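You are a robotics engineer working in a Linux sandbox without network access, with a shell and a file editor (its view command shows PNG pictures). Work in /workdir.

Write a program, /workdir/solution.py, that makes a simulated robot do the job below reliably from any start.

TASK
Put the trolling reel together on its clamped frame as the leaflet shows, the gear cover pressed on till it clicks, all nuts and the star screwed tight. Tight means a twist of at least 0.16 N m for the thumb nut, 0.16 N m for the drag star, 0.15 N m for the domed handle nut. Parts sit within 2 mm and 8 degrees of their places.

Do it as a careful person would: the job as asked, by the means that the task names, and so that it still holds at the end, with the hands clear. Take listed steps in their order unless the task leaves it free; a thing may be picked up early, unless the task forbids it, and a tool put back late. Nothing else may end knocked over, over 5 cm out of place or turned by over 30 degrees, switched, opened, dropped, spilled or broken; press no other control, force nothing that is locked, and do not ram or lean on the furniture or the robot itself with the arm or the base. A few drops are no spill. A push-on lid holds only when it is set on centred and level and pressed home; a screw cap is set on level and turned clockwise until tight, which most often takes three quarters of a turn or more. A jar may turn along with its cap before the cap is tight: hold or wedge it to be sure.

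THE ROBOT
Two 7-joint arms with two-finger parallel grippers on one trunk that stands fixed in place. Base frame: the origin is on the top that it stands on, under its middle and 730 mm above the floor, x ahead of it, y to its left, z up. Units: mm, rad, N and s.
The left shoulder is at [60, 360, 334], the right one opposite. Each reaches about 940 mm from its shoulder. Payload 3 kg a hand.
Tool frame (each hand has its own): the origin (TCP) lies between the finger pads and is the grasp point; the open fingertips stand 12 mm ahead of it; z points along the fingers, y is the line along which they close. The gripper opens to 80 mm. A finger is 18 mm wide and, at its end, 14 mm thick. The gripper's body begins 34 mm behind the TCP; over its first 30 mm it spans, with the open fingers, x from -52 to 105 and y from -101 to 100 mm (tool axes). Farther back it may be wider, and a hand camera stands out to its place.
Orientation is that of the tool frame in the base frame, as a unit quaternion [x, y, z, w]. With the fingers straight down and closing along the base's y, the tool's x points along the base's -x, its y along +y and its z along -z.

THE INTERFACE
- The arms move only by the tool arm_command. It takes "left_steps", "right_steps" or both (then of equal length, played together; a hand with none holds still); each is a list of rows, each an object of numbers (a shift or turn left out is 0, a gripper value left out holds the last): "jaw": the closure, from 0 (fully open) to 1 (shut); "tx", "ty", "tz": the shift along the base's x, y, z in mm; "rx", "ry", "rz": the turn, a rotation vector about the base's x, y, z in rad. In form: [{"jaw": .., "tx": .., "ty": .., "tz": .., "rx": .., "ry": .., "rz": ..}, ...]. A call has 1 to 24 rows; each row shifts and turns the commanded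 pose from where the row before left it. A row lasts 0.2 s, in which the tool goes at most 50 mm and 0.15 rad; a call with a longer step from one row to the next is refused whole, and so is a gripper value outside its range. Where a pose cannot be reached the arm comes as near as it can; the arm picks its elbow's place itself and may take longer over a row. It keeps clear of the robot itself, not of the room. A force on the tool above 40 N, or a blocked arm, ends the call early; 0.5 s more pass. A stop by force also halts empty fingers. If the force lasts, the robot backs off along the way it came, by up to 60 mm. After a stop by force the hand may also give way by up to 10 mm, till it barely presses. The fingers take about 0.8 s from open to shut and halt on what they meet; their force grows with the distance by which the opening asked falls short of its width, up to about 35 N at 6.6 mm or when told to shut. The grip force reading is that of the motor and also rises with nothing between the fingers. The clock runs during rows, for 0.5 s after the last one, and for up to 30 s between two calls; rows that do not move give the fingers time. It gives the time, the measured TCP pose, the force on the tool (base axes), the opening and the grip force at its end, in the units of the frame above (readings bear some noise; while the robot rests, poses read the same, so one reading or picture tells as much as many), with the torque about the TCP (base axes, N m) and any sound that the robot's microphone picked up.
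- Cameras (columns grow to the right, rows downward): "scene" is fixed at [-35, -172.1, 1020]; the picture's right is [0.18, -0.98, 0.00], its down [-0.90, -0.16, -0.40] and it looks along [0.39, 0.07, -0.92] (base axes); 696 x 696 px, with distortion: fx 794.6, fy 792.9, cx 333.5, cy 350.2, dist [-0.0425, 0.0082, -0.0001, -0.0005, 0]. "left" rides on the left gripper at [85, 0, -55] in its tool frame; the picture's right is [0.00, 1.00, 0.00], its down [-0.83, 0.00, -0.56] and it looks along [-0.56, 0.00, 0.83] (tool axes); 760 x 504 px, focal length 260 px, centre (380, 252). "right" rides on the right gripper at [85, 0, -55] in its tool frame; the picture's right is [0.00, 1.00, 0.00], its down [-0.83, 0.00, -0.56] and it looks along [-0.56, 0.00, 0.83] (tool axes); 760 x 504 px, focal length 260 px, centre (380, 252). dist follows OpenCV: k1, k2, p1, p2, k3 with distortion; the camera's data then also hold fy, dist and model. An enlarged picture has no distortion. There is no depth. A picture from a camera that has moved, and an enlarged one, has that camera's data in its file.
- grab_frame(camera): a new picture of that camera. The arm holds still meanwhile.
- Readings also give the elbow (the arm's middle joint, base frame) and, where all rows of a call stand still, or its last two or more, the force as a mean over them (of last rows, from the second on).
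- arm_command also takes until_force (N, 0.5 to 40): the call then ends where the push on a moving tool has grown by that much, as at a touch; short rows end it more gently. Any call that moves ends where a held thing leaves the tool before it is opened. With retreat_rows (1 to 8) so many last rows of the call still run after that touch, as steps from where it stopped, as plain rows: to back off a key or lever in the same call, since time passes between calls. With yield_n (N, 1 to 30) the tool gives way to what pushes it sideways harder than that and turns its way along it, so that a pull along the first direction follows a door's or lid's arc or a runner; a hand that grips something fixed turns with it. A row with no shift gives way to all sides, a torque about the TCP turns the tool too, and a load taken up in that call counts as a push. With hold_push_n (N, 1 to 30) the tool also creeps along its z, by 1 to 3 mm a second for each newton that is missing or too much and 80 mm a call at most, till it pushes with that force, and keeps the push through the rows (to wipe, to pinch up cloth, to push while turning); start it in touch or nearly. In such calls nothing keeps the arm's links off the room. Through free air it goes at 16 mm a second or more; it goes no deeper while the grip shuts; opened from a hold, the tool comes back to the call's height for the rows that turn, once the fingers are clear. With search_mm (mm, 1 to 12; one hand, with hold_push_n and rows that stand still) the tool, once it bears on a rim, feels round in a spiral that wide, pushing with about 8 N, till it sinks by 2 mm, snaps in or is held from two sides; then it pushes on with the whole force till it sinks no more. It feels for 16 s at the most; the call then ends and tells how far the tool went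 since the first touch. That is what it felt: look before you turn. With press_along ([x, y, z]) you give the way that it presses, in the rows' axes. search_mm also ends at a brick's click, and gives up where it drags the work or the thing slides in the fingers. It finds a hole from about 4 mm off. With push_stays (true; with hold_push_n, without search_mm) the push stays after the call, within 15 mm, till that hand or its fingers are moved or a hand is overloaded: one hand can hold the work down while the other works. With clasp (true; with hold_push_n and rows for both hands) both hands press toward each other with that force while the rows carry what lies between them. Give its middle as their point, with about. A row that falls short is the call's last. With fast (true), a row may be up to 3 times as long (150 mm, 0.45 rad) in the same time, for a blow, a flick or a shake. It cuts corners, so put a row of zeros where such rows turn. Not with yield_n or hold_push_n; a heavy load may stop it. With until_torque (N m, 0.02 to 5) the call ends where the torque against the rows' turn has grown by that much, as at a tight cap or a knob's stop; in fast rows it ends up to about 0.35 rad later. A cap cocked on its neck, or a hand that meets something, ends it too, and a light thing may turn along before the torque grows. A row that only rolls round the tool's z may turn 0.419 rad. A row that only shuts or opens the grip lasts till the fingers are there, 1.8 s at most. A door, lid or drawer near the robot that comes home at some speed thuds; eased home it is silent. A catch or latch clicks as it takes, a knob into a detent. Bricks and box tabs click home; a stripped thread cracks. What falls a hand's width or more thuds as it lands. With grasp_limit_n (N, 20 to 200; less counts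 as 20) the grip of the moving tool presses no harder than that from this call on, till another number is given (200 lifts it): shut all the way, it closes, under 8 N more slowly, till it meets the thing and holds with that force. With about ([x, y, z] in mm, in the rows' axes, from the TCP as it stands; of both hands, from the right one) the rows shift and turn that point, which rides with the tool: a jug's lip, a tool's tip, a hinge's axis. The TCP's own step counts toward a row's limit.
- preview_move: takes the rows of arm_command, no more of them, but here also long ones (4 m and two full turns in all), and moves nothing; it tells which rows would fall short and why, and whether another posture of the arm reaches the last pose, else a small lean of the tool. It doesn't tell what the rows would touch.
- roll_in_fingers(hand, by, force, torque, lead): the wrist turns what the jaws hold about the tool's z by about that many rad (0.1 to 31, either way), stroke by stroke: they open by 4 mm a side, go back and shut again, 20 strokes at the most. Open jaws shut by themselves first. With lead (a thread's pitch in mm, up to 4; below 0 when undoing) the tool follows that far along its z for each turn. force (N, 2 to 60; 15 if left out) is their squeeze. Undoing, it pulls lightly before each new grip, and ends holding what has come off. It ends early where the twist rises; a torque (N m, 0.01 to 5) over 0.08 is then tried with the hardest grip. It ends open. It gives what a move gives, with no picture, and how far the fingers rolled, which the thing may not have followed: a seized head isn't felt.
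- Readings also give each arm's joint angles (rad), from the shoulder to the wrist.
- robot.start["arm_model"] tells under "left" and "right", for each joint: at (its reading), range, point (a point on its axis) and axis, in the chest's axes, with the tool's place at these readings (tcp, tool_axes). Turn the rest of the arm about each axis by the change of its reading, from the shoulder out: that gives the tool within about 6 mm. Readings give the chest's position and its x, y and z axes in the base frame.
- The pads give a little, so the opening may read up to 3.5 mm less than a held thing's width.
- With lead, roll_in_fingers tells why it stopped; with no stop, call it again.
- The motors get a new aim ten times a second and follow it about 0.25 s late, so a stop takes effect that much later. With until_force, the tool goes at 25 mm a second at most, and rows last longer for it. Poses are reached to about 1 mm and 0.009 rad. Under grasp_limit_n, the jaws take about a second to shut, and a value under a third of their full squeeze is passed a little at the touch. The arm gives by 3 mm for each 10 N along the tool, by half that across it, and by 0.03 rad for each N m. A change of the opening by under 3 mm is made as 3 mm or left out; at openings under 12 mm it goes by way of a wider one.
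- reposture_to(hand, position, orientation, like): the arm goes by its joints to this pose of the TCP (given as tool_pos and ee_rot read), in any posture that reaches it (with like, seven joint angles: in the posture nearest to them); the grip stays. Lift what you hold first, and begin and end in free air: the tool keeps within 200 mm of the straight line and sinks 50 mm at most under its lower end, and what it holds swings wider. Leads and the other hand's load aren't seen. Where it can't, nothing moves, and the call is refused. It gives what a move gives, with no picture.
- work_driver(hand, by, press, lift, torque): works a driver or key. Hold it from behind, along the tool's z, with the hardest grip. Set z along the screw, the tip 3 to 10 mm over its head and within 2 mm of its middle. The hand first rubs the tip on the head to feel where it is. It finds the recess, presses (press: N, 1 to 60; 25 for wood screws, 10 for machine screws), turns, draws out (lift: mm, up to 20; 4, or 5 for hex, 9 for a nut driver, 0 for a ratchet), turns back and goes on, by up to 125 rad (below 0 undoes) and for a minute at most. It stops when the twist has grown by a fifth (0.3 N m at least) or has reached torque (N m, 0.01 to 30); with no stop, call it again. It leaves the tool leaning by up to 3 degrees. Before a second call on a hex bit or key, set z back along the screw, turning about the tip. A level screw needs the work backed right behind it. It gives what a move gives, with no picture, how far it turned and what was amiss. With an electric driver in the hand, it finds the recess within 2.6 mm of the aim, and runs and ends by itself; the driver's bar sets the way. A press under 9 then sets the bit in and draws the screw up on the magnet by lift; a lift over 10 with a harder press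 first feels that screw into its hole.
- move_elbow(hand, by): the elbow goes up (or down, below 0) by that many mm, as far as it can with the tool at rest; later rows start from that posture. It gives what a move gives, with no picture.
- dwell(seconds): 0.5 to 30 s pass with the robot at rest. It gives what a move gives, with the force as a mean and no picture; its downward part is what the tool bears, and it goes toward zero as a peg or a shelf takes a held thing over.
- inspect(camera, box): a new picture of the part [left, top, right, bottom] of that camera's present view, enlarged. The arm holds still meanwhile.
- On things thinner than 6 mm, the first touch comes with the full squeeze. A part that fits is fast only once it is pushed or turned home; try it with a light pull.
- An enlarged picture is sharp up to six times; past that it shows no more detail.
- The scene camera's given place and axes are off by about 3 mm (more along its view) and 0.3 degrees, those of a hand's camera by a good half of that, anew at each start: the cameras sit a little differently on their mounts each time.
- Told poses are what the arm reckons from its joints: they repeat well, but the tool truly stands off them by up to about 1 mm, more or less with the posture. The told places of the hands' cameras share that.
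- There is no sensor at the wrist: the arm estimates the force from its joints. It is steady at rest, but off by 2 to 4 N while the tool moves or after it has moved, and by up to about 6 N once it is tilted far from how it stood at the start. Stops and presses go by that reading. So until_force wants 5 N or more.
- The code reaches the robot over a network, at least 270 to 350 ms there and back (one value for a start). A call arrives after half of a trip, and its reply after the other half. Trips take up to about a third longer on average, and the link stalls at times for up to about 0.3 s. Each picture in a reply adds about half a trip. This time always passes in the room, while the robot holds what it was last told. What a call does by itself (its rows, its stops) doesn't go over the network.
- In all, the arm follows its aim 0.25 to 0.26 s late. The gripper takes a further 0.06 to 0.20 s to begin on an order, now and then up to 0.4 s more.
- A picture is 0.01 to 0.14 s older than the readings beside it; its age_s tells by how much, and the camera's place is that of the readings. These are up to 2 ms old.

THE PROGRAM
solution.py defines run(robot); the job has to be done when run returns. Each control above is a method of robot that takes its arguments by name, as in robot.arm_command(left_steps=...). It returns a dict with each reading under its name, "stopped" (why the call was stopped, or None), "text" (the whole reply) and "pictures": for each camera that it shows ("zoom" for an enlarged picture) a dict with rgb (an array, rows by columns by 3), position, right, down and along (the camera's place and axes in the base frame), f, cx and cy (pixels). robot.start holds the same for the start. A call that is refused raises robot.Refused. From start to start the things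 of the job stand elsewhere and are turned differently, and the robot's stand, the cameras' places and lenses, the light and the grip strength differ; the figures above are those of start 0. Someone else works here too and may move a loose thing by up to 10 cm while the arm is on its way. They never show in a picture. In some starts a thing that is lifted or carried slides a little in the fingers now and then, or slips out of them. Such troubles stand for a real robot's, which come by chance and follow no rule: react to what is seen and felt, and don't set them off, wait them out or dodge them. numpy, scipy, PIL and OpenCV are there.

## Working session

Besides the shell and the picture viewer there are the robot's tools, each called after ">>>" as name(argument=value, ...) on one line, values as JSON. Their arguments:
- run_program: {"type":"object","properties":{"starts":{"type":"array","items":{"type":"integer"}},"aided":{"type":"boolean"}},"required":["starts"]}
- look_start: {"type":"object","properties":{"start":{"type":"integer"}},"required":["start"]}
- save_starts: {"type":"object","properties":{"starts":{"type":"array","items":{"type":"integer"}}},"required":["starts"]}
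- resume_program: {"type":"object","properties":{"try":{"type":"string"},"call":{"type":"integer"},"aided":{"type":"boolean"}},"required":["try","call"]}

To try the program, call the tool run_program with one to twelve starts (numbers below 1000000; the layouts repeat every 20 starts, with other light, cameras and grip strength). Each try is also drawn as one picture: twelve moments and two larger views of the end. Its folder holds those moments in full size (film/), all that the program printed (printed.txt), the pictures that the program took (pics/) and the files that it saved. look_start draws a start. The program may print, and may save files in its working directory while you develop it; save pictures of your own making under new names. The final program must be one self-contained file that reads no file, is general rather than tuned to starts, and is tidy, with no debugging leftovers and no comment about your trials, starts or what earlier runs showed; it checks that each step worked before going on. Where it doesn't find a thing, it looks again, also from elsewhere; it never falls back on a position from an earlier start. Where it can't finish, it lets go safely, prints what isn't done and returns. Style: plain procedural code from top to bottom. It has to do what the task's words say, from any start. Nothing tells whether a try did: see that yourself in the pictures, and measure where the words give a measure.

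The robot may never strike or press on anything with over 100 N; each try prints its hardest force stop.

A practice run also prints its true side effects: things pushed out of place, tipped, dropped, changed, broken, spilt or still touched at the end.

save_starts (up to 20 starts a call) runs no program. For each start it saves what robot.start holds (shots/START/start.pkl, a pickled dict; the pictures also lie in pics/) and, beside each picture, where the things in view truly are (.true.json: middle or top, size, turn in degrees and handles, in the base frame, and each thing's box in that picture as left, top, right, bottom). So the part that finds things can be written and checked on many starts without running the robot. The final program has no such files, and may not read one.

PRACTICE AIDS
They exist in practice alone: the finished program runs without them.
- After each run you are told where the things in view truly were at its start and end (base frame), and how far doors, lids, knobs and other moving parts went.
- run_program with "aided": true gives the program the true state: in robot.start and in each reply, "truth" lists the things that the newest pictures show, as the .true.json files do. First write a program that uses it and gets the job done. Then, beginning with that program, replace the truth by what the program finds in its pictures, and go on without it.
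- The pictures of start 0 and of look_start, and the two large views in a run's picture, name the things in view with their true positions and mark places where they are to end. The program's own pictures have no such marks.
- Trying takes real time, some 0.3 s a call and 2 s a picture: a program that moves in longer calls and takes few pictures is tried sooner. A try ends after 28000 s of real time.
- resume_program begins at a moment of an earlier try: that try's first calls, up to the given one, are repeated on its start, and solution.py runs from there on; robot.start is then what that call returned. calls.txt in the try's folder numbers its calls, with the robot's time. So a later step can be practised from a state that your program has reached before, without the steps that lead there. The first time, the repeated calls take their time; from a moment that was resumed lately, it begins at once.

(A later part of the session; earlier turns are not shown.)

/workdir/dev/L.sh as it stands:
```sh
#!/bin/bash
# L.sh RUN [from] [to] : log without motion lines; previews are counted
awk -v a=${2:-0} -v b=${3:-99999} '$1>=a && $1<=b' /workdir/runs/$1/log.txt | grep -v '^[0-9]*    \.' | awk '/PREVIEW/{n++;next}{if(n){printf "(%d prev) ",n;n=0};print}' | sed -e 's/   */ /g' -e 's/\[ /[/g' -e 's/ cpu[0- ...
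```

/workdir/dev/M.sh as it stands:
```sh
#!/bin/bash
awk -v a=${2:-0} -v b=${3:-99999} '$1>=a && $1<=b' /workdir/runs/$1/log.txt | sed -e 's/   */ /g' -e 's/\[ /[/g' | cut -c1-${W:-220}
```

```bash
cd /workdir; cat dev/src/f_look.py; grep -E "plan_for|PREVIEW" runs/031_start93/log.txt | awk '$1>1500 || ($1>480&&$1<545)' | cut -c1-190 | awk 'NR<12||NR%5==0'
```

```text
# ---------------------------------------------------------------------------------------------------- looking

ON_TABLE = (1e-3, 1e-5, 1e-5)  # the spread of height and lean for what stands flat on the table
SMALL = ("thumb nut", "pinion", "sleeve", "domed nut")  # these may be mistaken for each other from afar


def picture(point, radius):
    """An enlarged picture of the point's surroundings from the working hand."""
    lens = job.robot.start["pictures"][job.hand]
    size, local = np.array(lens["rgb"].shape[1::-1]), placed(inverse(tool() @ CAMERA), point)
    half = np.clip(lens["f"] * radius * norm(local) / local[2] ** 2 / size[1], 1 / 12, 1 / 2) * size
    middle = (lens["f"] * local[:2] / local[2] + [lens["cx"], lens["cy"]]).clip(half, size - half)
    reply = call("inspect", camera=job.hand, box=np.r_[middle - half, middle + half].astype(int).tolist())
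    view = view_of(reply["pictures"]["zoom"], job.hand)
    fingers = [prism(low[2], high[2], oblong(low[0], high[0], low[1], high[1])) for low, high in finger_boxes(reading("grip_width"))]
    view.blockers = [(solid(*fingers), tool())]
    return view


def look(point, radius, distance, slant=0.0, unlike=()):
    """Takes the hand's camera to a clear place, about that far from the point and at that slant, and takes a picture.

    Unlike lists views whose lines of sight are to be avoided.
    """
    poses, costs = [], []
    for yaw, pitch, ray, farther in product(YAWS[::2], (0, 15, 30, 45, -15), (5, 20, 35), (1, 1.4)):
        pose = downward(yaw * DEG, pitch * DEG)
        way = pose[:3, :3] @ [np.sin(ray * DEG), 0, -np.cos(ray * DEG)]
        poses.append(shift(*(point + farther * distance * way - pose[:3, :3] @ CAMERA[:3, 3])) @ pose)
        cut_off = max(np.arctan(radius / distance / farther) - (ray + 10) * DEG, 0)
        costs.append(abs(np.arccos(way[2].clip(0, 1)) - slant) * 6 + abs(pitch) / 45 + ray / 70 + 4 * (farther - 1) + 6 * cut_off)
    poses = np.array(poses)
    eyes = (poses @ CAMERA)[:, :3, 3]
    costs += 5 * ~in_sight(point, eyes, job.maps[2])
    for view in unlike:
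        costs += 15 * (0.55 - norm(unit(eyes - point) - unit(eye_of(view)[:3, 3] - point))).clip(0)
    travel_to_best(poses, costs, 80)
    return picture(point, radius)


def two_looks(point, radius, slant, unlike=()):
    first = look(point, radius, 110 + 0.75 * radius, slant, unlike)
    return [first, look(point, radius, 110 + 0.75 * radius, 40 * DEG, [first, *unlike])]


def find_frame():
    """Finds the frame roughly by its square base, from high above."""
    job.fixed = robot_map()
    job.unseen = LEAFLET_TOP + 15
    update_maps()
    for hand in HANDS[::-1]:
        job.hand = hand
        park()
    for hand, places in (("right", (-400, -100)), ("left", (400, 100)), ("right", (-550, -250, 50))):
        use(hand)
        views = [look(np.array([340.0, y, 0]), 300, 500 - 40 * (len(job.failures) % 3)) for y in places]
        job.ground = job.heights = np.zeros(MAP_SHAPE, np.float32)
        found = candidates(["stand"], views, np.array([100, min(places) - 250]), np.array([600, max(places) + 250]), count=5)
        poses = [shift(*part.pose[:2, 3]) @ turn(z=wrapped(yaw_of(part.pose), np.pi / 2)) for part in found]
        poses = [fit(SHAPES["stand"], pose, views, [8, 8, *ON_TABLE, 0.1], (10, 5, 2.5)) for pose in poses]
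        scores = [agreement(SHAPES["stand"], pose, views, 1.3) for pose in poses]
        if max(scores, default=0) > 0.5:
            return poses[np.argmax(scores)]
    raise Setback("the frame was not found")


def calibrate():
    """Looks at the frame from all sides, to learn how the working hand's camera sits. Gives the frame's pose and the views."""
    side, foot, views = 1 if job.hand == "right" else -1, shoulder(job.hand) * [1, 1, 0], []
    away = job.frame[:3, 3] - foot
    for height, yaw in ((240, 0), (240, 150), (140, 150), (140, 60), (140, -30)):
        choices = grid(np.arange(-120, 121, 20), (0, 20, -20, 40, -40))
        poses = [shift(*(foot + away + out * unit(away) + [0, 0, height]))
                 @ downward(np.arctan2(away[1], away[0]) + side * (yaw + more) * DEG) for out, more in choices]
        travel_to_best(np.array(poses), np.abs(choices) @ [0.05, 0.1], 80)
        views.append(picture(placed(job.frame, [0, 0, 60]), 75))
    fits = []
    for offset in sorted(grid(*[(0, 3, -3)] * 3), key=norm):
        job.mounts[job.hand] = shift(*offset)
        pose = fit(SHAPES["frame"], job.frame, views, [10, 10, *ON_TABLE, 0.05], (12, 6))
        for reaches in ((6, 4), (4, 3, 1.5), (1.5, 0.8, 0.6)):
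            pose = fit(SHAPES["frame"], pose, views, [5, 5, *ON_TABLE, 0.05], reaches, mount=True)
        fits.append((agreement(SHAPES["frame"], pose, views, 0.5), pose, job.mounts[job.hand]))
        if fits[-1][0] > 0.82:
            break
    score, pose, job.mounts[job.hand] = max(fits, key=lambda tried: tried[0])
    if score < 0.55:
        raise Setback("the frame does not look as it should")
    return pose, views


def set_frame(pose):
    job.frame = pose
    job.ground, job.fixed = fixture_map([]), fixture_map(PEGS)
    update_maps()


def survey(views=()):
    """Looks over the whole workplace, each time from other places, and lists the loose parts anew."""
    use(nearest_hand(job.frame[:3, 3]))
    job.surveys += 1
    aside = 40 * (job.surveys > 1) * np.array([np.cos(2.4 * job.surveys), np.sin(2.4 * job.surveys), 0])
    views = list(views)
    for row, x in enumerate((-230, -40, 150)):
        views += [look(placed(job.frame, [x, y, 0]) + aside, 170, 330) for y in (-250, 0, 250)[::(-1) ** row]]
    kinds = [kind for kind in GRIPS if sum(part.kind == kind for part in job.reel) < COUNTS.get(kind, 1)]
    job.parts, job.unseen, job.stale = [], 0, False
    update_maps()
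    found = candidates(kinds, views, job.frame[:2, 3] - [330, 380], job.frame[:2, 3] + [290, 340], 0, 5, job.dropped)
    job.parts = chosen([part for part in doubted(found) if part.score > 0.1], job.reel)[len(job.reel):]
    update_maps()


def doubted(found):
    """Marks down the candidates that have turned out wrong before."""
    for part, (kind, place) in product(found, job.mistakes):
        part.score *= 0.5 if part.kind == kind and norm(middle_of(part) - place) < 15 else 1
    return found


def hunt(kind, point):
    """Looks round the point for a part that may lie any way and on top of anything, and lists it. Tells whether it was there."""
    use(nearest_hand(job.frame[:3, 3]) if norm(point - shoulder(job.hand)) > 700 else job.hand)
    update_maps()
    point = np.r_[point[:2], job.heights[cells(point)]]
    views = [look(point, 110, 210)]
    for _ in range(2):
        views.append(look(point, 110, 210, 30 * DEG, views))
    highest = min(widened(job.heights, 60)[cells(point)], 160)
    found = [part for base in range(0, int(highest) + 5, 32) for part in candidates([kind], views, point[:2] - 100, point[:2] + 100, base, 3, [kind])]
    found = [part for part in doubted(found) if part.score > 0.25]
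    if found:
        alike = [part for part in job.parts if part.kind == kind] + [max(found, key=lambda part: part.score)]
        wanted = sum(step.kind == kind and not step.part for step in job.steps)
        job.parts = [part for part in job.parts if part.kind != kind] + sorted(alike, key=lambda part: -part.score)[:wanted]
        update_maps()
    return bool(found)


def examine(part):
    """Looks at a loose part from close by and corrects its pose. Gives the views."""
    views = two_looks(middle_of(part), SHAPES[part.kind].radius + 15, 0)
    update_maps(without=part)
    found = pinned_down(part.kind, views, part, 20)
    rivals = [pinned_down(kind, views, part, 8) for kind in SMALL if part.kind in SMALL and kind != part.kind]
    if not found or found.score < max([0.35] + [rival.score - 0.05 for rival in rivals if rival]):
        job.mistakes.append((part.kind, middle_of(part)))
        job.stale = True
        raise Setback(f"the {part.kind} is not where it was seen")
    part.pose = shift(z=min(sunk(body(found)), 2.5)) @ found.pose
    update_maps()
    return views


def seen_on_reel(step, views, rises):
    """The pose of the step's part that fits the views best, about one of the rises over its seat, and how well it fits."""
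    others = [(SHAPES[part.kind], part.pose) for part in job.reel if part is not step.part]
    pose, yaws = step.part.pose, np.arange(0, 60, 12) * DEG if step.kind == "star" else [0]
    seeds = [pose] + [shift(z=step.seat[2, 3] + rise - pose[2, 3]) @ pose @ turn(z=yaw) for rise, yaw in product(rises, yaws)]
    fits = [refined(step.kind, seed, views, [0.5, 0.5, 1.5, 0.01, 0.01, 0.1], (2, 1, 0.6), others) for seed in seeds]
    return max(fits, key=lambda pair: pair[1] * (1.15 if abs(pair[0][2, 3] - pose[2, 3]) < 1 else 1))
481 plan_for pinion left yaw60 pitch30 open30 cost19.6 spot[219.3 -46.7   8. ] cpu7.7
527 plan_for pinion left yaw345 pitch20 open30 cost12.8 spot[219.3 -46.7   8. ] cpu6.7
527   PREVIEW l [ 201.5 -285.3   41.2] y-7.0 t20.0 left hand would fall short: row 15 (row 15: the arm would meet the robot's body; short by 19.0 mm and 0.0 rad; no clear posture reaches the
1558 plan_for pinion left yaw345 pitch20 open30 cost20.2 spotNone cpu1.2
1597 plan_for pinion left yaw345 pitch20 open30 cost24.3 spotNone cpu6.8
1597   PREVIEW l [ 201.7 -285.2   41.1] y-7.0 t20.0 left hand would fall short: row 15 (row 15: the arm would meet the robot's body; short by 19.0 mm and 0.0 rad; no clear posture reaches th
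1613 plan_for pinion left yaw345 pitch20 open30 cost31.3 spotNone cpu6.6
1643 plan_for pinion left yaw345 pitch20 open30 cost26.3 spotNone cpu8.8
1643   PREVIEW l [ 201.5 -285.3   40.9] y-7.0 t20.0 left hand would fall short: row 15 (row 15: the arm would meet the robot's body; short by 17.0 mm and 0.0 rad; no clear posture reaches th
1662 plan_for pinion left yaw345 pitch20 open30 cost33.3 spotNone cpu7.0
1691 plan_for pinion left yaw345 pitch20 open30 cost33.3 spotNone cpu7.1
1740   PREVIEW l [ 201.5 -285.2   41.2] y-7.0 t20.0 left hand would fall short: row 15 (row 15: the arm would meet the robot's body; short by 17.0 mm and 0.0 rad; no clear posture reaches th
1832 plan_for pinion left yaw345 pitch20 open30 cost54.3 spotNone cpu6.5
1895 plan_for pinion left yaw345 pitch20 open30 cost68.3 spotNone cpu6.6
1968   PREVIEW l [ 201.5 -285.    41.4] y-6.9 t20.0 left hand would fall short: row 15 (row 15: the arm would meet the robot's body; short by 19.0 mm and 0.0 rad; no clear posture reaches th
2063 plan_for pinion left yaw345 pitch20 open30 cost89.3 spotNone cpu7.0
2119 plan_for pinion left yaw345 pitch20 open30 cost103.3 spotNone cpu6.2
2186   PREVIEW l [ 201.6 -285.3   41.2] y-7.0 t20.0 left hand would fall short: row 15 (row 15: the arm would meet the robot's body; short by 16.0 mm and 0.0 rad; no clear posture reaches th
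2268 plan_for pinion left yaw345 pitch20 open30 cost124.3 spotNone cpu6.1
```

```bash
cd /workdir; grep -n "STEP" runs/031_start98/log.txt | tail -2; W=210 dev/L.sh 031_start98 1300 2000 | head -70
```

```text
401:1124 == STEP 7 thumb nut call 506
491:1350 == STEP 8 main gear call 605
1342 screw thumb nut left pitch0 sweep110 tight=True
1350 seen_on_reel thumb nut off[-0.4 -0.2 -5.3] [347.3 -76. 93.7] y-103.3 t0.3 s0.74 next0.35 o28 thumb nut[349.0, -75.0, 101.0]y138.0t0;
1350 do_step DONE thumb nut real2486
1350 == STEP 8 main gear call 605
1350 plan_for main gear left yaw255 pitch0 open58 cost8.4 spotNone
1369 examine main gear [328.3 -347.5 13.3] y1.4 t0.0 up1.0  o29
1369 plan_for main gear left yaw150 pitch0 open58 cost7.7 spotNone
1390 take main gear hover0.75 all0.71 d[0. 0.1 0.1] w42.9/44.0
1393 SETBACK do_step do_step/bring/<genexpr>/fetch/put_on/travel/travel : the hand was stopped: stopped in row 3 (left hand): the held thing left the tool; the commanded pose is now the measured one
1396 recover lost[('main gear', array([329. , -347.5, 156.1]))]
1433 hunt main gear at[329. -347.5 156.1] True [328.8 -347.3 19.9]up1.0 0.57 TRUTH main gear[330.0, -348.0, 19.0]y-91.0t0; gear cover[467.0, -50.0, 12.0]y-84.0t0;
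1433 plan_for main gear left yaw315 pitch0 open58 cost10.6 spotNone
1470 examine main gear* [328.1 -348. 12.8] y0.6 t0.0 up1.0  o30
1470 plan_for main gear left yaw150 pitch0 open58 cost8.7 spotNone
1493 take main gear hover0.76 all0.71 d[0.1 0. 0.3] w42.9/44.0
1496 SETBACK do_step do_step/bring/<genexpr>/fetch/put_on/travel/travel : the hand was stopped: stopped in row 3 (left hand): the held thing left the tool; the commanded pose is now the measured one
1499 recover lost[('main gear', array([328.4, -348.1, 169.8]))]
1535 hunt main gear at[328.4 -348.1 169.8] False TRUTH
(1 prev) 1576 survey cover(466,-51)0.69 pinion(96,35)0.86 black(349,99)0.73 sleeve(201,-198)0.79 steel(288,136)0.68 star(329,-261)0.54 handle(219,-108)0.42 main(538,-236)0.35
1576 TRUTH
1598 hunt main gear at[338.8 -25.6 -0. ] True [537.7 -236.1 45.1]up0.6 0.35 TRUTH
1598 plan_for main gear right yaw180 pitch48 open58 cost15.6 spotNone
1619 examine main gear* [531. -235.9 31.2] y178.5 t89.1 up0.0  o31
1619 plan_for main gear left yaw0 pitch-52 open58 cost15.3 spotNone
1662 best main gear [545.6 -230.1 42.7] y158.5 t54.9 0.59 o32
1662 SETBACK do_step do_step/bring/<genexpr>/fetch/examine : the main gear is not where it was seen
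1669 recover lost[]
1723 survey cover(466,-51)0.68 black(349,99)0.78 handle(219,-108)0.60 steel(288,136)0.76 sleeve(202,-198)0.78 pinion(96,35)0.78 star(329,-261)0.50 main(449,-331)0.34 domed(530,3)0.17
1723 TRUTH
1746 hunt main gear at[338.8 -25.6 -0. ] True [449.4 -330.8 13.7]up1.0 0.34 TRUTH
1746 plan_for main gear right yaw255 pitch0 open58 cost8.9 spotNone
1773 best main gear [451.7 -330.7 10.3] y2.9 t21.9 0.38 o33
1773 SETBACK do_step do_step/bring/<genexpr>/fetch/examine : the main gear is not where it was seen
1779 recover lost[]
1814 survey cover(466,-51)0.69 black(349,99)0.78 pinion(96,35)0.84 star(329,-261)0.68 handle(219,-108)0.59 sleeve(201,-198)0.71 steel(288,135)0.64 main(542,-224)0.35
1814 TRUTH
1839 hunt main gear at[338.8 -25.6 -0. ] True [542.5 -224.1 45.2]up0.6 0.35 TRUTH
1839 plan_for main gear right yaw180 pitch48 open58 cost16.2 spotNone
1859 examine main gear* [544.1 -226.1 45.2] y178.2 t52.1 up0.6  o34
1859 plan_for main gear right yaw180 pitch45 open58 cost10.2 spotNone
1880 best main gear [543.4 -225.9 45.8] y178.0 t51.7 0.73 o35
1880 SETBACK do_step do_step/bring/<genexpr>/fetch/take/take : the main gear did not come with the hand
1881 recover lost[]
1881 plan_for main gear right yaw195 pitch38 open58 cost16.5 spotNone
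1899 examine main gear* [546.1 -222.3 44.4] y-177.5 t58.3 up0.5  o36
1899 plan_for main gear right yaw195 pitch52 open58 cost22.0 spotNone
1920 best main gear [546.7 -223.2 44.8] y-177.7 t58.1 0.61 o37
1920 SETBACK do_step do_step/bring/<genexpr>/fetch/take/take : the fingers met something on their way down to the main gear
1922 recover lost[]
1922 plan_for main gear left yaw180 pitch48 open58 cost23.7 spotNone
1952 best main gear [524. -231.8 39. ] y0.2 t89.6 0.55 o38
1952 SETBACK do_step do_step/bring/<genexpr>/fetch/examine : the main gear is not where it was seen
1958 recover lost[]
```

```bash
cd /workdir; grep "STEP [89]" runs/031_start97/log.txt; W=210 dev/L.sh 031_start97 $(grep "STEP 8" runs/031_start97/log.txt | cut -d' ' -f1) $(grep "STEP 9" runs/031_start97/log.txt | cut -d' ' -f1) | head -70
```

```text
1261 == STEP 8 main gear call 556
1859 == STEP 9 pinion call 815
1261 seen_on_reel thumb nut off[0.1 -0.1 -5.5] [350.3 -75.2 93.5] y-120.8 t0.3 s0.75 next0.35 o28 thumb nut[349.0, -75.0, 101.0]y10.0t0;
1261 do_step DONE thumb nut real2295
1261 == STEP 8 main gear call 556
1261 plan_for main gear left yaw255 pitch0 open58 cost7.9 spotNone
1276 examine main gear [331.3 -346.1 13.9] y2.1 t4.9 up1.0  o29
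1276 plan_for main gear left yaw255 pitch0 open58 cost9.0 spotNone
1303 best main gear [331.7 -345.4 14.8] y5.1 t3.8 0.72 o30
1303 SETBACK do_step do_step/bring/<genexpr>/fetch/take/take/check_hold : the main gear is not in the hand as it should be
1310 has_slid main gear True d[0.1 -1.2 -3.4] r[-0.2 29.5 -1.8] tight0.15 loose0.50 d[0.1 -1.2 -3.4] r[-0.2 29.5 -1.8] o31
1315 SETBACK set_aside set_aside/settle : the hand was stopped: stopped in row 4 (left hand): the arm was blocked; the commanded pose is now the measured one
1318 recover lost[('main gear', array([421.3, -208.6, 37.8]))]
1347 hunt main gear at[421.3 -208.6 37.8] True [331.7 -259.9 18.9]up1.0 0.31 TRUTH main gear[330.0, -347.0, 19.0]y-89.0t0; gear cover[71.0, -202.0, 12.0]y90.0t0;
1347 plan_for main gear left yaw150 pitch20 open58 cost17.5 spotNone
1389 examine main gear* [331.5 -259.5 14.3] y8.0 t0.0 up1.0  o32
1389 plan_for main gear left yaw255 pitch30 open58 cost21.2 spotNone
1413 best main gear [331.6 -259.6 14.5] y12.5 t0.1 0.44 o33
1413 SETBACK do_step do_step/bring/<genexpr>/fetch/take/take : the main gear did not come with the hand
1415 recover lost[]
1415 plan_for main gear right yaw255 pitch30 open58 cost22.3 spotNone
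1450 best main gear [331.6 -260.5 14.2] y5.6 t0.0 0.34 o34
1450 SETBACK do_step do_step/bring/<genexpr>/fetch/examine : the main gear is not where it was seen
1456 recover lost[]
1499 survey handle(179,63)0.70 sleeve(265,-293)0.78 cover(72,-202)0.55 star(331,-260)0.56 domed(415,-317)0.61 black(351,100)0.51 steel(352,166)0.45 main(331,-347)0.41 pinion(598,165)0.39
1499 TRUTH
1524 hunt main gear at[341.4 -24.9 -0. ] False [331.2 -347.1 21. ]up0.9 0.41 TRUTH main gear[330.0, -347.0, 19.0]y-89.0t0; gear cover[71.0, -202.0, 12.0]y90.0t0;
1524 plan_for main gear right yaw180 pitch30 open58 cost12.5 spotNone
1545 examine main gear* [330.8 -346.4 13.9] y2.8 t0.1 up1.0  o35
1545 plan_for main gear left yaw315 pitch0 open58 cost9.8 spotNone
1593 examine main gear* [331.3 -346.2 14.6] y128.4 t2.1 up1.0  o36
1593 plan_for main gear left yaw165 pitch0 open58 cost9.5 spotNone
1614 take main gear hover0.77 all0.71 d[-0. -0. -0.2] w42.7/44.0
1616 SETBACK do_step do_step/bring/<genexpr>/fetch/put_on/travel/travel : the hand was stopped: stopped in row 2 (left hand): the held thing left the tool; the commanded pose is now the measured one
1620 has_slid main gear True d[1.4 1. -3.1] r[-0.2 30.6 -0.1] tight0.22 loose0.48 d[1.4 1. -3.1] r[-0.2 30.6 -0.1] o37
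1632 set_aside main gear [421.2 -205.2 13.8] y-180.0 t0.0
1635 recover lost[]
1635 plan_for main gear left yaw165 pitch0 open58 cost9.9 spotNone
1652 best main gear [440.5 -190.7 26.2] y88.4 t58.0 0.11 o38
1652 SETBACK do_step do_step/bring/<genexpr>/fetch/examine : the main gear is not where it was seen
1656 recover lost[]
1717 survey cover(72,-202)0.76 handle(180,64)0.62 star(332,-260)0.70 domed(415,-318)0.67 sleeve(265,-293)0.66 black(351,100)0.50 steel(352,165)0.49 pinion(599,161)0.48 main(379,-363)0.41
1717 TRUTH
1739 hunt main gear at[341.4 -24.9 -0. ] False [379.2 -362.7 14.3]up1.0 0.41 TRUTH
1739 plan_for main gear right yaw105 pitch30 open58 cost14.0 spotNone
1754 examine main gear* [379.7 -362.1 8.4] y6.1 t0.0 up1.0  o39
1754 plan_for main gear left yaw285 pitch-10 open58 cost12.8 spotNone
1797 examine main gear* [379.4 -361.9 8. ] y-2.1 t0.0 up1.0  o40
1797 plan_for main gear left yaw300 pitch0 open58 cost11.0 spotNone
1821 take main gear hover0.70 all0.66 d[-0.1 0.1 -0.1] w42.9/44.0
1829 has_slid main gear False d[0.7 -0.3 -0.7] r[0.3 0.6 1.4] tight0.79 loose0.85 d[2.7 -0.2 -2. ] r[-0.8 1.7 1.9] o41
1859 seen_on_reel main gear off[-0. 0.3 -0.5] [371.3 -24.6 95.5] y105.6 t0.4 s0.64 next0.47 o42 main gear[370.0, -24.0, 101.0]y-16.0t180;
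1859 do_step DONE main gear real3139
1859 == STEP 9 pinion call 815
1859 plan_for pinion left yaw270 pitch-30 open30 cost23.3 spotNone
```

```bash
cd /workdir; W=230 dev/M.sh 031_start98 1369 1397 | grep -v PREV; echo; W=230 dev/M.sh 031_start98 1485 1500 | grep -v PREV; echo; W=230 dev/M.sh 031_start97 1290 1318 | grep -v PREV;  echo; W=230 dev/M.sh 031_start97 1605 1620 | grep -v PREV; grep -n "PEGS\|REVERSIBLE" dev/src/b_*.py dev/src/c_*.py | cut -c1-260
```

```text
1369 . l arm [324.7 -344. 77.3] y150.0 t0.2 F [-0.7 -0.2 -0.5] Tz0.08 w 79.9 q3 0.23 q7 -2.35 
1369 examine main gear [328.3 -347.5 13.3] y1.4 t0.0 up1.0 {'main gear': 0.73} o29 cpu3.3
1369 plan_for main gear left yaw150 pitch0 open58 cost7.7 spotNone cpu5.4
1378 . l arm [324.6 -344. 77.5] y149.7 t0.2 F [-0.7 -0.2 -0.7] Tz0.11 w 58.1 q3 0.23 q7 -2.35 
1380 . l arm [328.4 -348. 52. ] y151.3 t0.6 F [-0.6 -0.6 0.2] Tz-0.02 w 58.1 q3 0.21 q7 -2.33 
1381 . l arm [327.8 -347. 50.3] y151.3 t0.2 F [-0.3 -0.8 0.4] Tz0.09 w 58.1 q3 0.22 q7 -2.33 
1382 . l arm [327.8 -347. 50.1] y151.3 t0.2 F [-0.4 -0.7 0.3] Tz0.09 w 58.1 q3 0.22 q7 -2.33 
1383 . l arm [328.6 -347.8 51.3] y151.3 t0.2 F [-0.7 -0.4 -0.1] Tz0.00 w 58.1 q3 0.22 q7 -2.33 
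1386 . l arm until_for=7 [327.8 -346.7 25.8] y151.9 t0.4 F [-0.2 -1. 0.4] Tz0.03 w 58.1 q3 0.21 q7 -2.32 
1388 . l arm [327.8 -346.7 26. ] y151.9 t0.4 F [-0.4 -0.3 0.6] Tz0.03 w 42.9 q3 0.21 q7 -2.32 
1390 . l arm until_for=20 [327.7 -347.2 50.5] y151.9 t0.4 F [0.3 -2.2 -2. ] Tz-0.06 w 42.9 q3 0.22 q7 -2.32 
1390 take main gear hover0.75 all0.71 d[0. 0.1 0.1] w42.9/44.0 cpu0.4
1393 . l arm [328.3 -347.1 163.7] y151.8 t0.2 F [-0.7 -0.4 -0.3] Tz0.02 w 0.0 q3 0.70 q7 -2.16 stopped in row 3 (left hand): the held thing left the tool; ~ is now the measured one
1393 SETBACK do_step do_step/bring/<genexpr>/fetch/put_on/travel/travel : the hand was stopped: stopped in row 3 (left hand): the held thing left the tool; the commanded pose is now the measured one
1395 . l arm [328.2 -347.2 163.7] y151.8 t0.2 F [-0.7 -0.6 -0.3] Tz0.02 w 50.5 q3 0.70 q7 -2.16 
1396 . l arm [327.9 -347.3 186.3] y151.8 t0.2 F [-0.6 -0.7 -0.4] Tz-0.11 w 50.5 q3 0.71 q7 -2.17 
1396 recover lost[('main gear', array([329. , -347.5, 156.1]))] cpu0.1

1486 . l arm [328.8 -348.1 49.3] y150.7 t0.4 F [0.7 -1.1 -1. ] Tz-0.02 w 57.5 q3 0.46 q7 -2.23 
1487 . l arm [328.2 -348. 50.2] y150.6 t0.3 F [0. -1.3 0. ] Tz0.11 w 57.5 q3 0.46 q7 -2.23 
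1489 . l arm until_for=7 [328. -348.3 26.7] y150.6 t0.4 F [-0.3 -0.7 0.9] Tz0.07 w 57.5 q3 0.45 q7 -2.23 
1491 . l arm [328. -348.2 26.6] y150.6 t0.4 F [0. -0.9 1. ] Tz0.07 w 42.9 q3 0.45 q7 -2.23 
1493 . l arm until_for=20 [328. -347.3 51.7] y150.6 t0.4 F [0.1 -1.5 -1.1] Tz-0.12 w 42.9 q3 0.46 q7 -2.23 
1493 take main gear hover0.76 all0.71 d[0.1 0. 0.3] w42.9/44.0 cpu0.5
1496 . l arm [328.4 -348. 178.3] y150.6 t0.4 F [-1.2 -0.7 0.6] Tz0.09 w 0.0 q3 0.53 q7 -2.25 stopped in row 3 (left hand): the held thing left the tool; ~ is now the measured one
1496 SETBACK do_step do_step/bring/<genexpr>/fetch/put_on/travel/travel : the hand was stopped: stopped in row 3 (left hand): the held thing left the tool; the commanded pose is now the measured one
1498 . l arm [328.3 -348.3 178.3] y150.6 t0.4 F [-1.3 -0.6 0.8] Tz0.05 w 51.0 q3 0.53 q7 -2.25 heard: thud, thud, thud
1499 . l arm [328.1 -348.1 200.7] y150.6 t0.5 F [-0.9 -1.1 -0.7] Tz-0.14 w 51.0 q3 0.53 q7 -2.26 
1499 recover lost[('main gear', array([328.4, -348.1, 169.8]))] cpu0.1

1291 . l arm [331.5 -347.4 190.3] y-102.8 t5.0 F [-0.2 -1. -1.9] Tz0.06 w 57.4 q3 0.24 q7 -0.49 
1293 . l arm [330.6 -347.5 52.2] y-103.1 t5.0 F [0.3 -0.1 -1.4] Tz0.07 w 57.4 q3 0.53 q7 -0.36 
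1295 . l arm [331.2 -348. 51. ] y-103.1 t4.7 F [0.8 -0.9 -1.1] Tz0.12 w 57.4 q3 0.52 q7 -0.36 
1296 . l arm [331.9 -347.2 51.3] y-102.6 t4.6 F [1. -1.1 -1.3] Tz0.07 w 57.4 q3 0.52 q7 -0.35 
1297 . l arm [331.4 -346.4 51.2] y-102.6 t5.0 F [0.1 -1.5 -1. ] Tz-0.03 w 57.4 q3 0.52 q7 -0.36 
1299 . l arm until_for=7 [331.7 -347.6 27.9] y-103.1 t4.7 F [0.3 -2.1 0.2] Tz-0.01 w 57.4 q3 0.51 q7 -0.36 
1301 . l arm [331.8 -347.7 28.1] y-103.1 t4.7 F [0.3 -2.2 0.3] Tz-0.03 w 41.8 q3 0.51 q7 -0.36 
1303 . l arm until_for=20 [331.5 -347.6 52.6] y-103.1 t4.7 F [0. -1. 0.3] Tz0.08 w 12.1 q3 0.52 q7 -0.36 stopped in row 4 (left hand): the held thing left the tool; ~ is now the measured one
1303 best main gear [331.7 -345.4 14.8] y5.1 t3.8 0.72 o30
1303 SETBACK do_step do_step/bring/<genexpr>/fetch/take/take/check_hold : the main gear is not in the hand as it should be
1305 . l arm [331. -346.8 70.1] y-103.1 t4.7 F [0.8 -0.2 -0.4] Tz0.09 w 0.0 q3 0.53 q7 -0.36 
1308 . l arm [420.3 -205.3 70. ] y-59.9 t0.0 F [0.2 -0.9 -1.8] Tz0.03 w 0.0 q3 0.43 q7 0.22 
1310 . l arm [422.7 -204.9 57.7] y-59.9 t0.0 F [-0.8 -2.2 -2.1] Tz0.13 w 0.0 q3 0.42 q7 0.22 
1310 has_slid main gear True d[0.1 -1.2 -3.4] r[-0.2 29.5 -1.8] tight0.15 loose0.50 d[0.1 -1.2 -3.4] r[-0.2 29.5 -1.8] o31 cpu2.9
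1315 . l arm [420.1 -204.1 42.7] y-61.5 t24.0 F [1.2 0.2 -5.1] Tz-0.04 w 0.0 q3 0.17 q7 0.46 the left wrist leant on something, up to 16 N | stopped in row 4 (left hand): the arm was blocked; ~ is now the measured one
1315 SETBACK set_aside set_aside/settle : the hand was stopped: stopped in row 4 (left hand): the arm was blocked; the commanded pose is now the measured one
1316 . l arm [420.8 -203.5 41.4] y-61.7 t23.7 F [1.5 0.2 -4.9] Tz-0.14 w 51.5 q3 0.18 q7 0.46 the left wrist leant on something, up to 8 N
1318 . l arm [421.1 -203. 64. ] y-61.5 t23.7 F [0.9 -0.3 -3.3] Tz-0.04 w 51.5 q3 0.22 q7 0.43 
1318 recover lost[('main gear', array([421.3, -208.6, 37.8]))] cpu3.5

1606 . l arm [330.2 -346.9 50.4] y-67.2 t2.2 F [2.6 -1.3 -0.9] Tz0.10 w 58.1 q3 0.53 q7 0.30 
1607 . l arm [330.6 -346.5 52.6] y-66.6 t2.2 F [1.1 -1.3 -0.9] Tz-0.01 w 58.1 q3 0.53 q7 0.31 
1610 . l arm until_for=7 [331.1 -346.4 27.9] y-66.6 t2.2 F [-0.3 -0.5 -0.9] Tz0.09 w 58.1 q3 0.52 q7 0.31 
1612 . l arm [331.1 -346.4 27.9] y-66.6 t2.2 F [-0.1 -0.4 -0.8] Tz0.07 w 42.7 q3 0.52 q7 0.31 
1614 . l arm until_for=20 [331.5 -346.1 51.8] y-66.6 t2.2 F [0.3 -1.4 -2.8] Tz0.04 w 42.7 q3 0.56 q7 0.33 
1614 take main gear hover0.77 all0.71 d[-0. -0. -0.2] w42.7/44.0 cpu0.4
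1616 . l arm [331.1 -345.7 111.1] y-66.6 t2.2 F [1.3 -0.5 -1.1] Tz0.08 w 9.9 q3 0.62 q7 0.33 stopped in row 2 (left hand): the held thing left the tool; ~ is now the measured one
1616 SETBACK do_step do_step/bring/<genexpr>/fetch/put_on/travel/travel : the hand was stopped: stopped in row 2 (left hand): the held thing left the tool; the commanded pose is now the measured one
1619 . l arm [421.4 -205.2 71.4] y-14.9 t0.2 F [2.1 -1.8 -1.8] Tz-0.01 w 0.0 q3 0.48 q7 1.03 
1620 . l arm [420.9 -204.8 56.1] y-15.2 t0.1 F [2.7 -0.4 -1.5] Tz-0.03 w 0.0 q3 0.46 q7 1.03 
1620 has_slid main gear True d[1.4 1. -3.1] r[-0.2 30.6 -0.1] tight0.22 loose0.48 d[1.4 1. -3.1] r[-0.2 30.6 -0.1] o37 cpu2.5
dev/src/b_shapes.py:122:REVERSIBLE = ("foot", "pillar", "pinion", "sleeve", "main gear", "black washer", "steel washer", "star")  # alike at both ends
dev/src/b_smap.py:11:PEGS = [(-10, -235, 4, 26), (-10, -322, 4, 26), (10, 125, 4, 28), (10, 190, 4, 28), (145, 165, 3, 20), (75, 125, 3, 20),
dev/src/c_find.py:57:        leans += [] if kind in REVERSIBLE else [(180 - lean, side) for lean, side in [(0, 0), *leans] if lean < 90]
```

```bash
cd /workdir; cat dev/O.py; python3 dev/O.py 98o29 98o30 97o29 97o30 97o31 97o37 98o35 98o31
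```

```text
import sys,glob,cv2,numpy as np,re
ims=[]
for a in sys.argv[1:]:
    s,n=a.split('o');d=sorted(glob.glob(f'/workdir/runs/*_start{s}'))[-1];im=cv2.imread(glob.glob(f'{d}/o{int(n):03d}_*.jpg')[0]);cv2.putText(im,s,(2,30),0,.5,(255,255,0),1);ims.append(im)
rows=[[]]
for im in ims:
    if sum(i.shape[1] for i in rows[-1])+im.shape[1]>1320: rows.append([])
    rows[-1].append(im)
cv2.imwrite('/workdir/v/a.png',np.vstack([np.pad(np.hstack(r),((0,0),(0,1320-sum(i.shape[1] for i in r)),(0,0))) for r in rows]))
```

View /workdir/v/a.png

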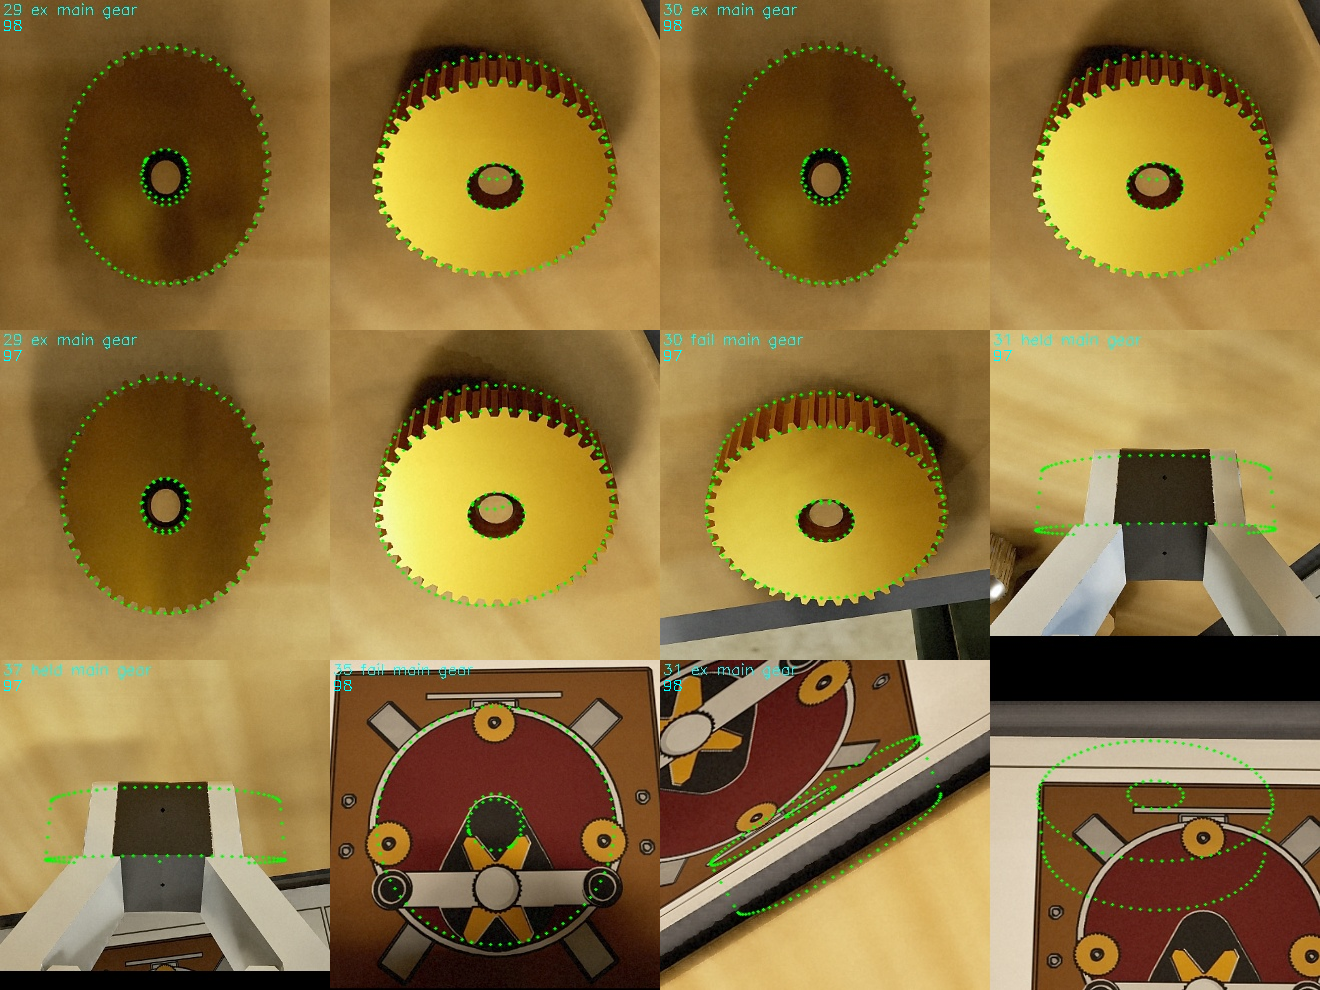

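```bash
cd /workdir; for d in runs/028_* runs/031_* runs/027_*; do [ -f $d/log.txt ] && echo $d $(grep -E "plan_for main gear" $d/log.txt | awk '{print $5,$6,$7}' | sed -n 2p) $(grep -E "take main gear" $d/log.txt | awk '{print $(NF-1)}') drops $(grep -c "SETBACK.*left the tool" $d/log.txt) $(grep -B3 "SETBACK.*left the tool" $d/log.txt | grep -o "take [a-z]* [a-z]*" | tr '\n' ';'); done; grep -n "main gear" dev/src/b_shapes.py
```

```text
runs/028_start60 left yaw255 pitch0 w42.0/44.0 drops 0
runs/028_start61 left yaw240 pitch0 w42.6/44.0 drops 2 take head plate;take star hover;
runs/028_start63 right yaw315 pitch10 w41.6/44.0 drops 1 take handle hover;
runs/028_start65 left yaw150 pitch0 w43.0/44.0 drops 0
runs/028_start66 drops 0
runs/028_start68 left yaw255 pitch0 w42.4/44.0 w42.6/44.0 drops 1 take main gear;
runs/028_start69 left yaw150 pitch0 w43.0/44.0 drops 0
runs/028_start70 drops 0
runs/028_start71 left yaw255 pitch0 w41.6/44.0 drops 0
runs/028_start76 left yaw255 pitch0 w42.0/44.0 drops 0
runs/031_start82 left yaw255 pitch0 w41.8/44.0 drops 0
runs/031_start84 left yaw255 pitch0 w41.8/44.0 drops 2 take steel washer;take star hover;
runs/031_start86 drops 0
runs/031_start87 left yaw330 pitch0 w43.0/44.0 drops 0
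runs/031_start90 drops 0
runs/031_start92 left yaw150 pitch0 w42.9/44.0 drops 0
runs/031_start93 right yaw60 pitch20 w42.8/44.0 drops 0
runs/031_start94 left yaw255 pitch0 w42.1/44.0 drops 0
runs/031_start95 left yaw255 pitch0 w42.6/44.0 drops 0
runs/031_start97 left yaw255 pitch0 w42.7/44.0 w42.9/44.0 drops 1 take main gear;
runs/031_start98 left yaw150 pitch0 w42.9/44.0 w42.9/44.0 drops 3 take thumb nut;take main gear;take main gear;
runs/031_start99 left yaw330 pitch0 w43.0/44.0 drops 0
runs/027_start6 drops 0
101:    "main gear": solid(prism(0, 10, circle(22), circle(5.3))),
114:    "main gear": (42, solid(prism(9.9, 10, repeated([(21, -0.9), (22.7, -0.45), (22.7, 0.45), (21, 0.9)], 42), circle(5.3)))),
122:REVERSIBLE = ("foot", "pillar", "pinion", "sleeve", "main gear", "black washer", "steel washer", "star")  # alike at both ends
125:TINTS = {"stand": (0.15, 1, 0, 256), "thumb nut": BRASS, "main gear": BRASS, "star": BRASS, "head plate": BRASS, "cover": BLACK, "black washer": BLACK,
```

```bash
cd /workdir; for d in runs/02[4-8]_* runs/031_*; do [ -f $d/log.txt ] && grep -E "has_slid.*True|left the tool; ~" $d/log.txt | sed -e 's/   */ /g' -e 's/\[ /[/g' -e 's/q3.*stopped in/in/' -e 's/(.* hand).*//' -e 's/ cpu.*//' -e 's/ tight.*//' | awk -v d=${d#runs/} '{print d,$0}' | cut -c1-150; done; echo; grep -h "has_slid main gear" runs/028_*/log.txt runs/031_*/log.txt | sed -e 's/   */ /g' -e 's/\[ /[/g' | cut -c1-150
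```

```text
028_start60 1870 has_slid main gear True d[2.8 -0. -1.6] r[-0.1 -2.8 4.2]
028_start60 2408 has_slid cover True d[3.3 -0.2 -0.9] r[-0. 0.5 -0.4]
028_start61 457 . r arm [420. -88.5 174.7] y32.8 t0.4 F [-1. 2.5 -0.1] Tz-0.01 w 0.0 in row 3 
028_start61 1824 . l arm [330.1 -261.7 63.4] y-30.1 t0.2 F [0.1 -0.5 1.3] Tz-0.06 w 0.0 in row 1 
028_start61 2276 has_slid handle True d[7.7 0.3 1. ] r[-0.1 17.2 2.4]
028_start63 2105 . r arm [439.2 -374.2 109.3] y0.3 t30.3 F [0.6 -0.7 2.4] Tz-0.21 w 0.0 in row 5 
028_start63 2171 has_slid handle True d[0.8 -0.1 0.2] r[0. -8.3 -0. ]
028_start65 359 has_slid spool True d[-3.6 0.7 2.4] r[0.1 -0.5 0.3]
028_start65 952 has_slid spool True d[4.3 0.3 7. ] r[-0. 6.7 -0.1]
028_start65 1182 has_slid thumb nut True d[3.2 1.1 -2.1] r[0.1 1.3 -0.2]
028_start66 448 has_slid pinion True d[-0. -0.7 -0.1] r[9.5 0. -7.8]
028_start66 1441 has_slid thumb nut True d[-1.4 -0.3 -4.8] r[-0.5 -14.3 -4.4]
028_start66 1453 has_slid thumb nut True d[-5.2 0.8 3.3] r[-0.1 -2.4 2.9]
028_start68 1645 . l arm [362.1 -288.6 137.8] y-76.8 t0.1 F [-0.4 -0.6 -1.8] Tz-0.08 w 0.0 in row 4 
028_start68 1824 has_slid pinion True d[0.6 0.4 0.8] r[3.3 0.2 -19.6]
028_start69 1359 has_slid pinion True d[0.2 -0.1 0.2] r[-0. 0.2 -12.7]
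028_start69 1437 has_slid black washer True d[-8.6 -0.4 5.5] r[0. -7. 0.2]
028_start69 2155 has_slid domed nut True d[-3.7 1. 4.4] r[0. -0.1 0.8]
028_start69 2163 has_slid domed nut True d[1.7 -0.1 -4.6] r[-0. -2.8 0.2]
028_start69 2171 has_slid domed nut True d[4.2 0.3 -0.7] r[0. 1.2 0.4]
028_start70 347 has_slid foot True d[-3.3 -0.6 -1.3] r[-0.1 -0.3 -0.4]
028_start70 1570 . r arm until_tor=0.5 [296.3 -428.6 122.4] y144.6 t24.1 F [1. 2.1 0.1] Tz-0.05 w 0.0 in row 5 
028_start70 1712 . r arm until_tor=0.5 [296.5 -428.9 122.4] y140.1 t24.7 F [-1.2 3.6 0.4] Tz-0.17 w 0.0 in row 5 
028_start70 1810 . r arm until_tor=0.5 [296.5 -428.7 122.3] y143.3 t24.2 F [0.4 2.3 1.6] Tz-0.08 w 0.0 in row 5 
028_start76 1663 has_slid sleeve True d[-3.3 -0.5 0.2] r[0.2 0.5 0.2]
031_start82 1567 has_slid cover True d[3. 0.9 1.5] r[-4.5 0.3 0.9]
031_start82 1684 has_slid star True d[-1. -1. 4.8] r[-0.6 -0.6 0.1]
031_start84 956 . l arm until_for=20 [240.9 -108.5 42.6] y18.9 t0.2 F [0.5 1.9 0.6] Tz-0.17 w 0.0 in row 3 
031_start84 1715 . r arm [371.2 -26.4 180.5] y-30.3 t0.3 F [-1.5 -0.3 3.3] Tz0.19 w 0.0 in row 5 
031_start84 1789 has_slid steel washer True d[-1.8 0.2 1.2] r[0.2 -17.9 -0.1]
031_start84 2082 . l arm [362.3 -172.3 163.5] y-30.3 t0.2 F [-0.8 0.4 1.2] Tz-0.04 w 0.0 in row 3 
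031_start95 212 has_slid foot True d[-0.4 0.4 4.9] r[-0.4 -0.6 -0.1]
031_start95 1373 has_slid pinion True d[0.1 -0.2 0.3] r[-0.9 0. -8.3]
031_start95 1761 has_slid star True d[-0.9 -0.4 6.3] r[-0.1 -0.6 -0.2]
031_start97 1303 . l arm until_for=20 [331.5 -347.6 52.6] y-103.1 t4.7 F [0. -1. 0.3] Tz0.08 w 12.1 in row 4 
031_start97 1310 has_slid main gear True d[0.1 -1.2 -3.4] r[-0.2 29.5 -1.8]
031_start97 1616 . l arm [331.1 -345.7 111.1] y-66.6 t2.2 F [1.3 -0.5 -1.1] Tz0.08 w 9.9 in row 2 
031_start97 1620 has_slid main gear True d[1.4 1. -3.1] r[-0.2 30.6 -0.1]
031_start98 574 . r arm [152.5 185.1 182.8] y151.7 t9.9 F [1.7 1.4 1.7] Tz0.33 w 0.0 in row 4 
031_start98 1393 . l arm [328.3 -347.1 163.7] y151.8 t0.2 F [-0.7 -0.4 -0.3] Tz0.02 w 0.0 in row 3 
031_start98 1496 . l arm [328.4 -348. 178.3] y150.6 t0.4 F [-1.2 -0.7 0.6] Tz0.09 w 0.0 in row 3 

1870 has_slid main gear True d[2.8 -0. -1.6] r[-0.1 -2.8 4.2] tight0.46 loose0.86 d[2.8 -0. -1.6] r[-0.1 -2.8 4.2] o43 cpu1.1
1878 has_slid main gear False d[0.1 0.5 0.1] r[-0.1 -0. 0.6] tight0.85 loose0.85 d[0.2 0.5 0.1] r[-0.1 0.1 0.5] o44 cpu1.1
1251 has_slid main gear False d[-0.1 0.2 -0.3] r[0.1 -1.4 -1.6] tight0.59 loose0.70 d[-0.5 0.9 -0.7] r[-0.1 -2.3 -3.6] o30 cpu1.0
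1298 has_slid main gear False d[0. -0.4 -0.2] r[-0. 0.2 1. ] tight0.63 loose0.78 d[3.4 -0.7 -2.3] r[0.2 2.8 -0.7] o31 cpu1.1
1820 has_slid main gear False d[0.2 0.1 -0.6] r[0. 0.5 0.3] tight0.76 loose0.84 d[2.4 0.1 -2. ] r[0. 1.7 0.7] o52 cpu1.2
1752 has_slid main gear False d[0.5 0. -0.5] r[0.1 0.7 0.5] tight0.80 loose0.84 d[1.7 -0. -1.3] r[-0.1 1.3 1. ] o40 cpu1.0
1241 has_slid main gear False d[-0.3 0.2 -0.4] r[0.1 -0.5 -0.2] tight0.71 loose0.81 d[2.5 0.2 -2.2] r[0.1 1.1 0.4] o29 cpu1.0
1444 has_slid main gear False d[-0.7 0.4 -0.2] r[0.1 -1.6 -1.4] tight0.78 loose0.83 d[1.1 0.4 -1.4] r[-0.1 1.3 -5.8] o36 cpu1.0
1365 has_slid main gear False d[0.2 -0.2 -0.1] r[-0.3 2. 1.1] tight0.60 loose0.60 d[0.8 -0.2 -0.4] r[-0.6 3. 2.1] o33 cpu1.1
1208 has_slid main gear False d[1.1 0. 0.7] r[1.4 -0.7 1.5] tight0.75 loose0.85 d[3.6 0.1 -0.9] r[0.6 1.1 2.6] o29 cpu3.3
1478 has_slid main gear False d[0.8 0.4 -0.4] r[-0.6 -0. -4.1] tight0.76 loose0.86 d[3.3 0.3 -2.1] r[0.4 1.6 3.6] o36 cpu4.6
1311 has_slid main gear False d[0.7 -0.1 -0.1] r[0.7 1.7 -1.3] tight0.79 loose0.84 d[3.1 -0.5 -1.6] r[3. 4. -2.3] o30 cpu2.1
1410 has_slid main gear False d[0.7 0.1 -0.9] r[-0.2 0.3 0.7] tight0.75 loose0.80 d[3.2 -0.1 -2.4] r[1.3 1.9 0.5] o33 cpu3.3
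1526 has_slid main gear False d[0.4 -1.3 -0.5] r[0.6 0.5 1.4] tight0.72 loose0.82 d[4. -0.8 -2.2] r[-2.5 6.4 2. ] o32 cpu3.8
1228 has_slid main gear False d[0.9 0.6 0.2] r[-0.5 0.1 -0.5] tight0.75 loose0.84 d[2.9 0.5 -1.1] r[-0.3 1.4 -1.3] o29 cpu3.3
1285 has_slid main gear False d[1.1 -0.1 -0.6] r[0.3 0.2 1. ] tight0.81 loose0.83 d[1.8 0.3 -1. ] r[-1.9 0.4 1.3] o30 cpu3.4
1310 has_slid main gear True d[0.1 -1.2 -3.4] r[-0.2 29.5 -1.8] tight0.15 loose0.50 d[0.1 -1.2 -3.4] r[-0.2 29.5 -1.8] o31 cpu2.9
1620 has_slid main gear True d[1.4 1. -3.1] r[-0.2 30.6 -0.1] tight0.22 loose0.48 d[1.4 1. -3.1] r[-0.2 30.6 -0.1] o37 cpu2.5
1829 has_slid main gear False d[0.7 -0.3 -0.7] r[0.3 0.6 1.4] tight0.79 loose0.85 d[2.7 -0.2 -2. ] r[-0.8 1.7 1.9] o41 cpu3.7
1242 has_slid main gear False d[0.6 -0.5 -0.1] r[1.3 2.3 -0.3] tight0.77 loose0.85 d[3.6 -0.7 -2.1] r[3.2 5.1 -1.7] o29 cpu3.1
```

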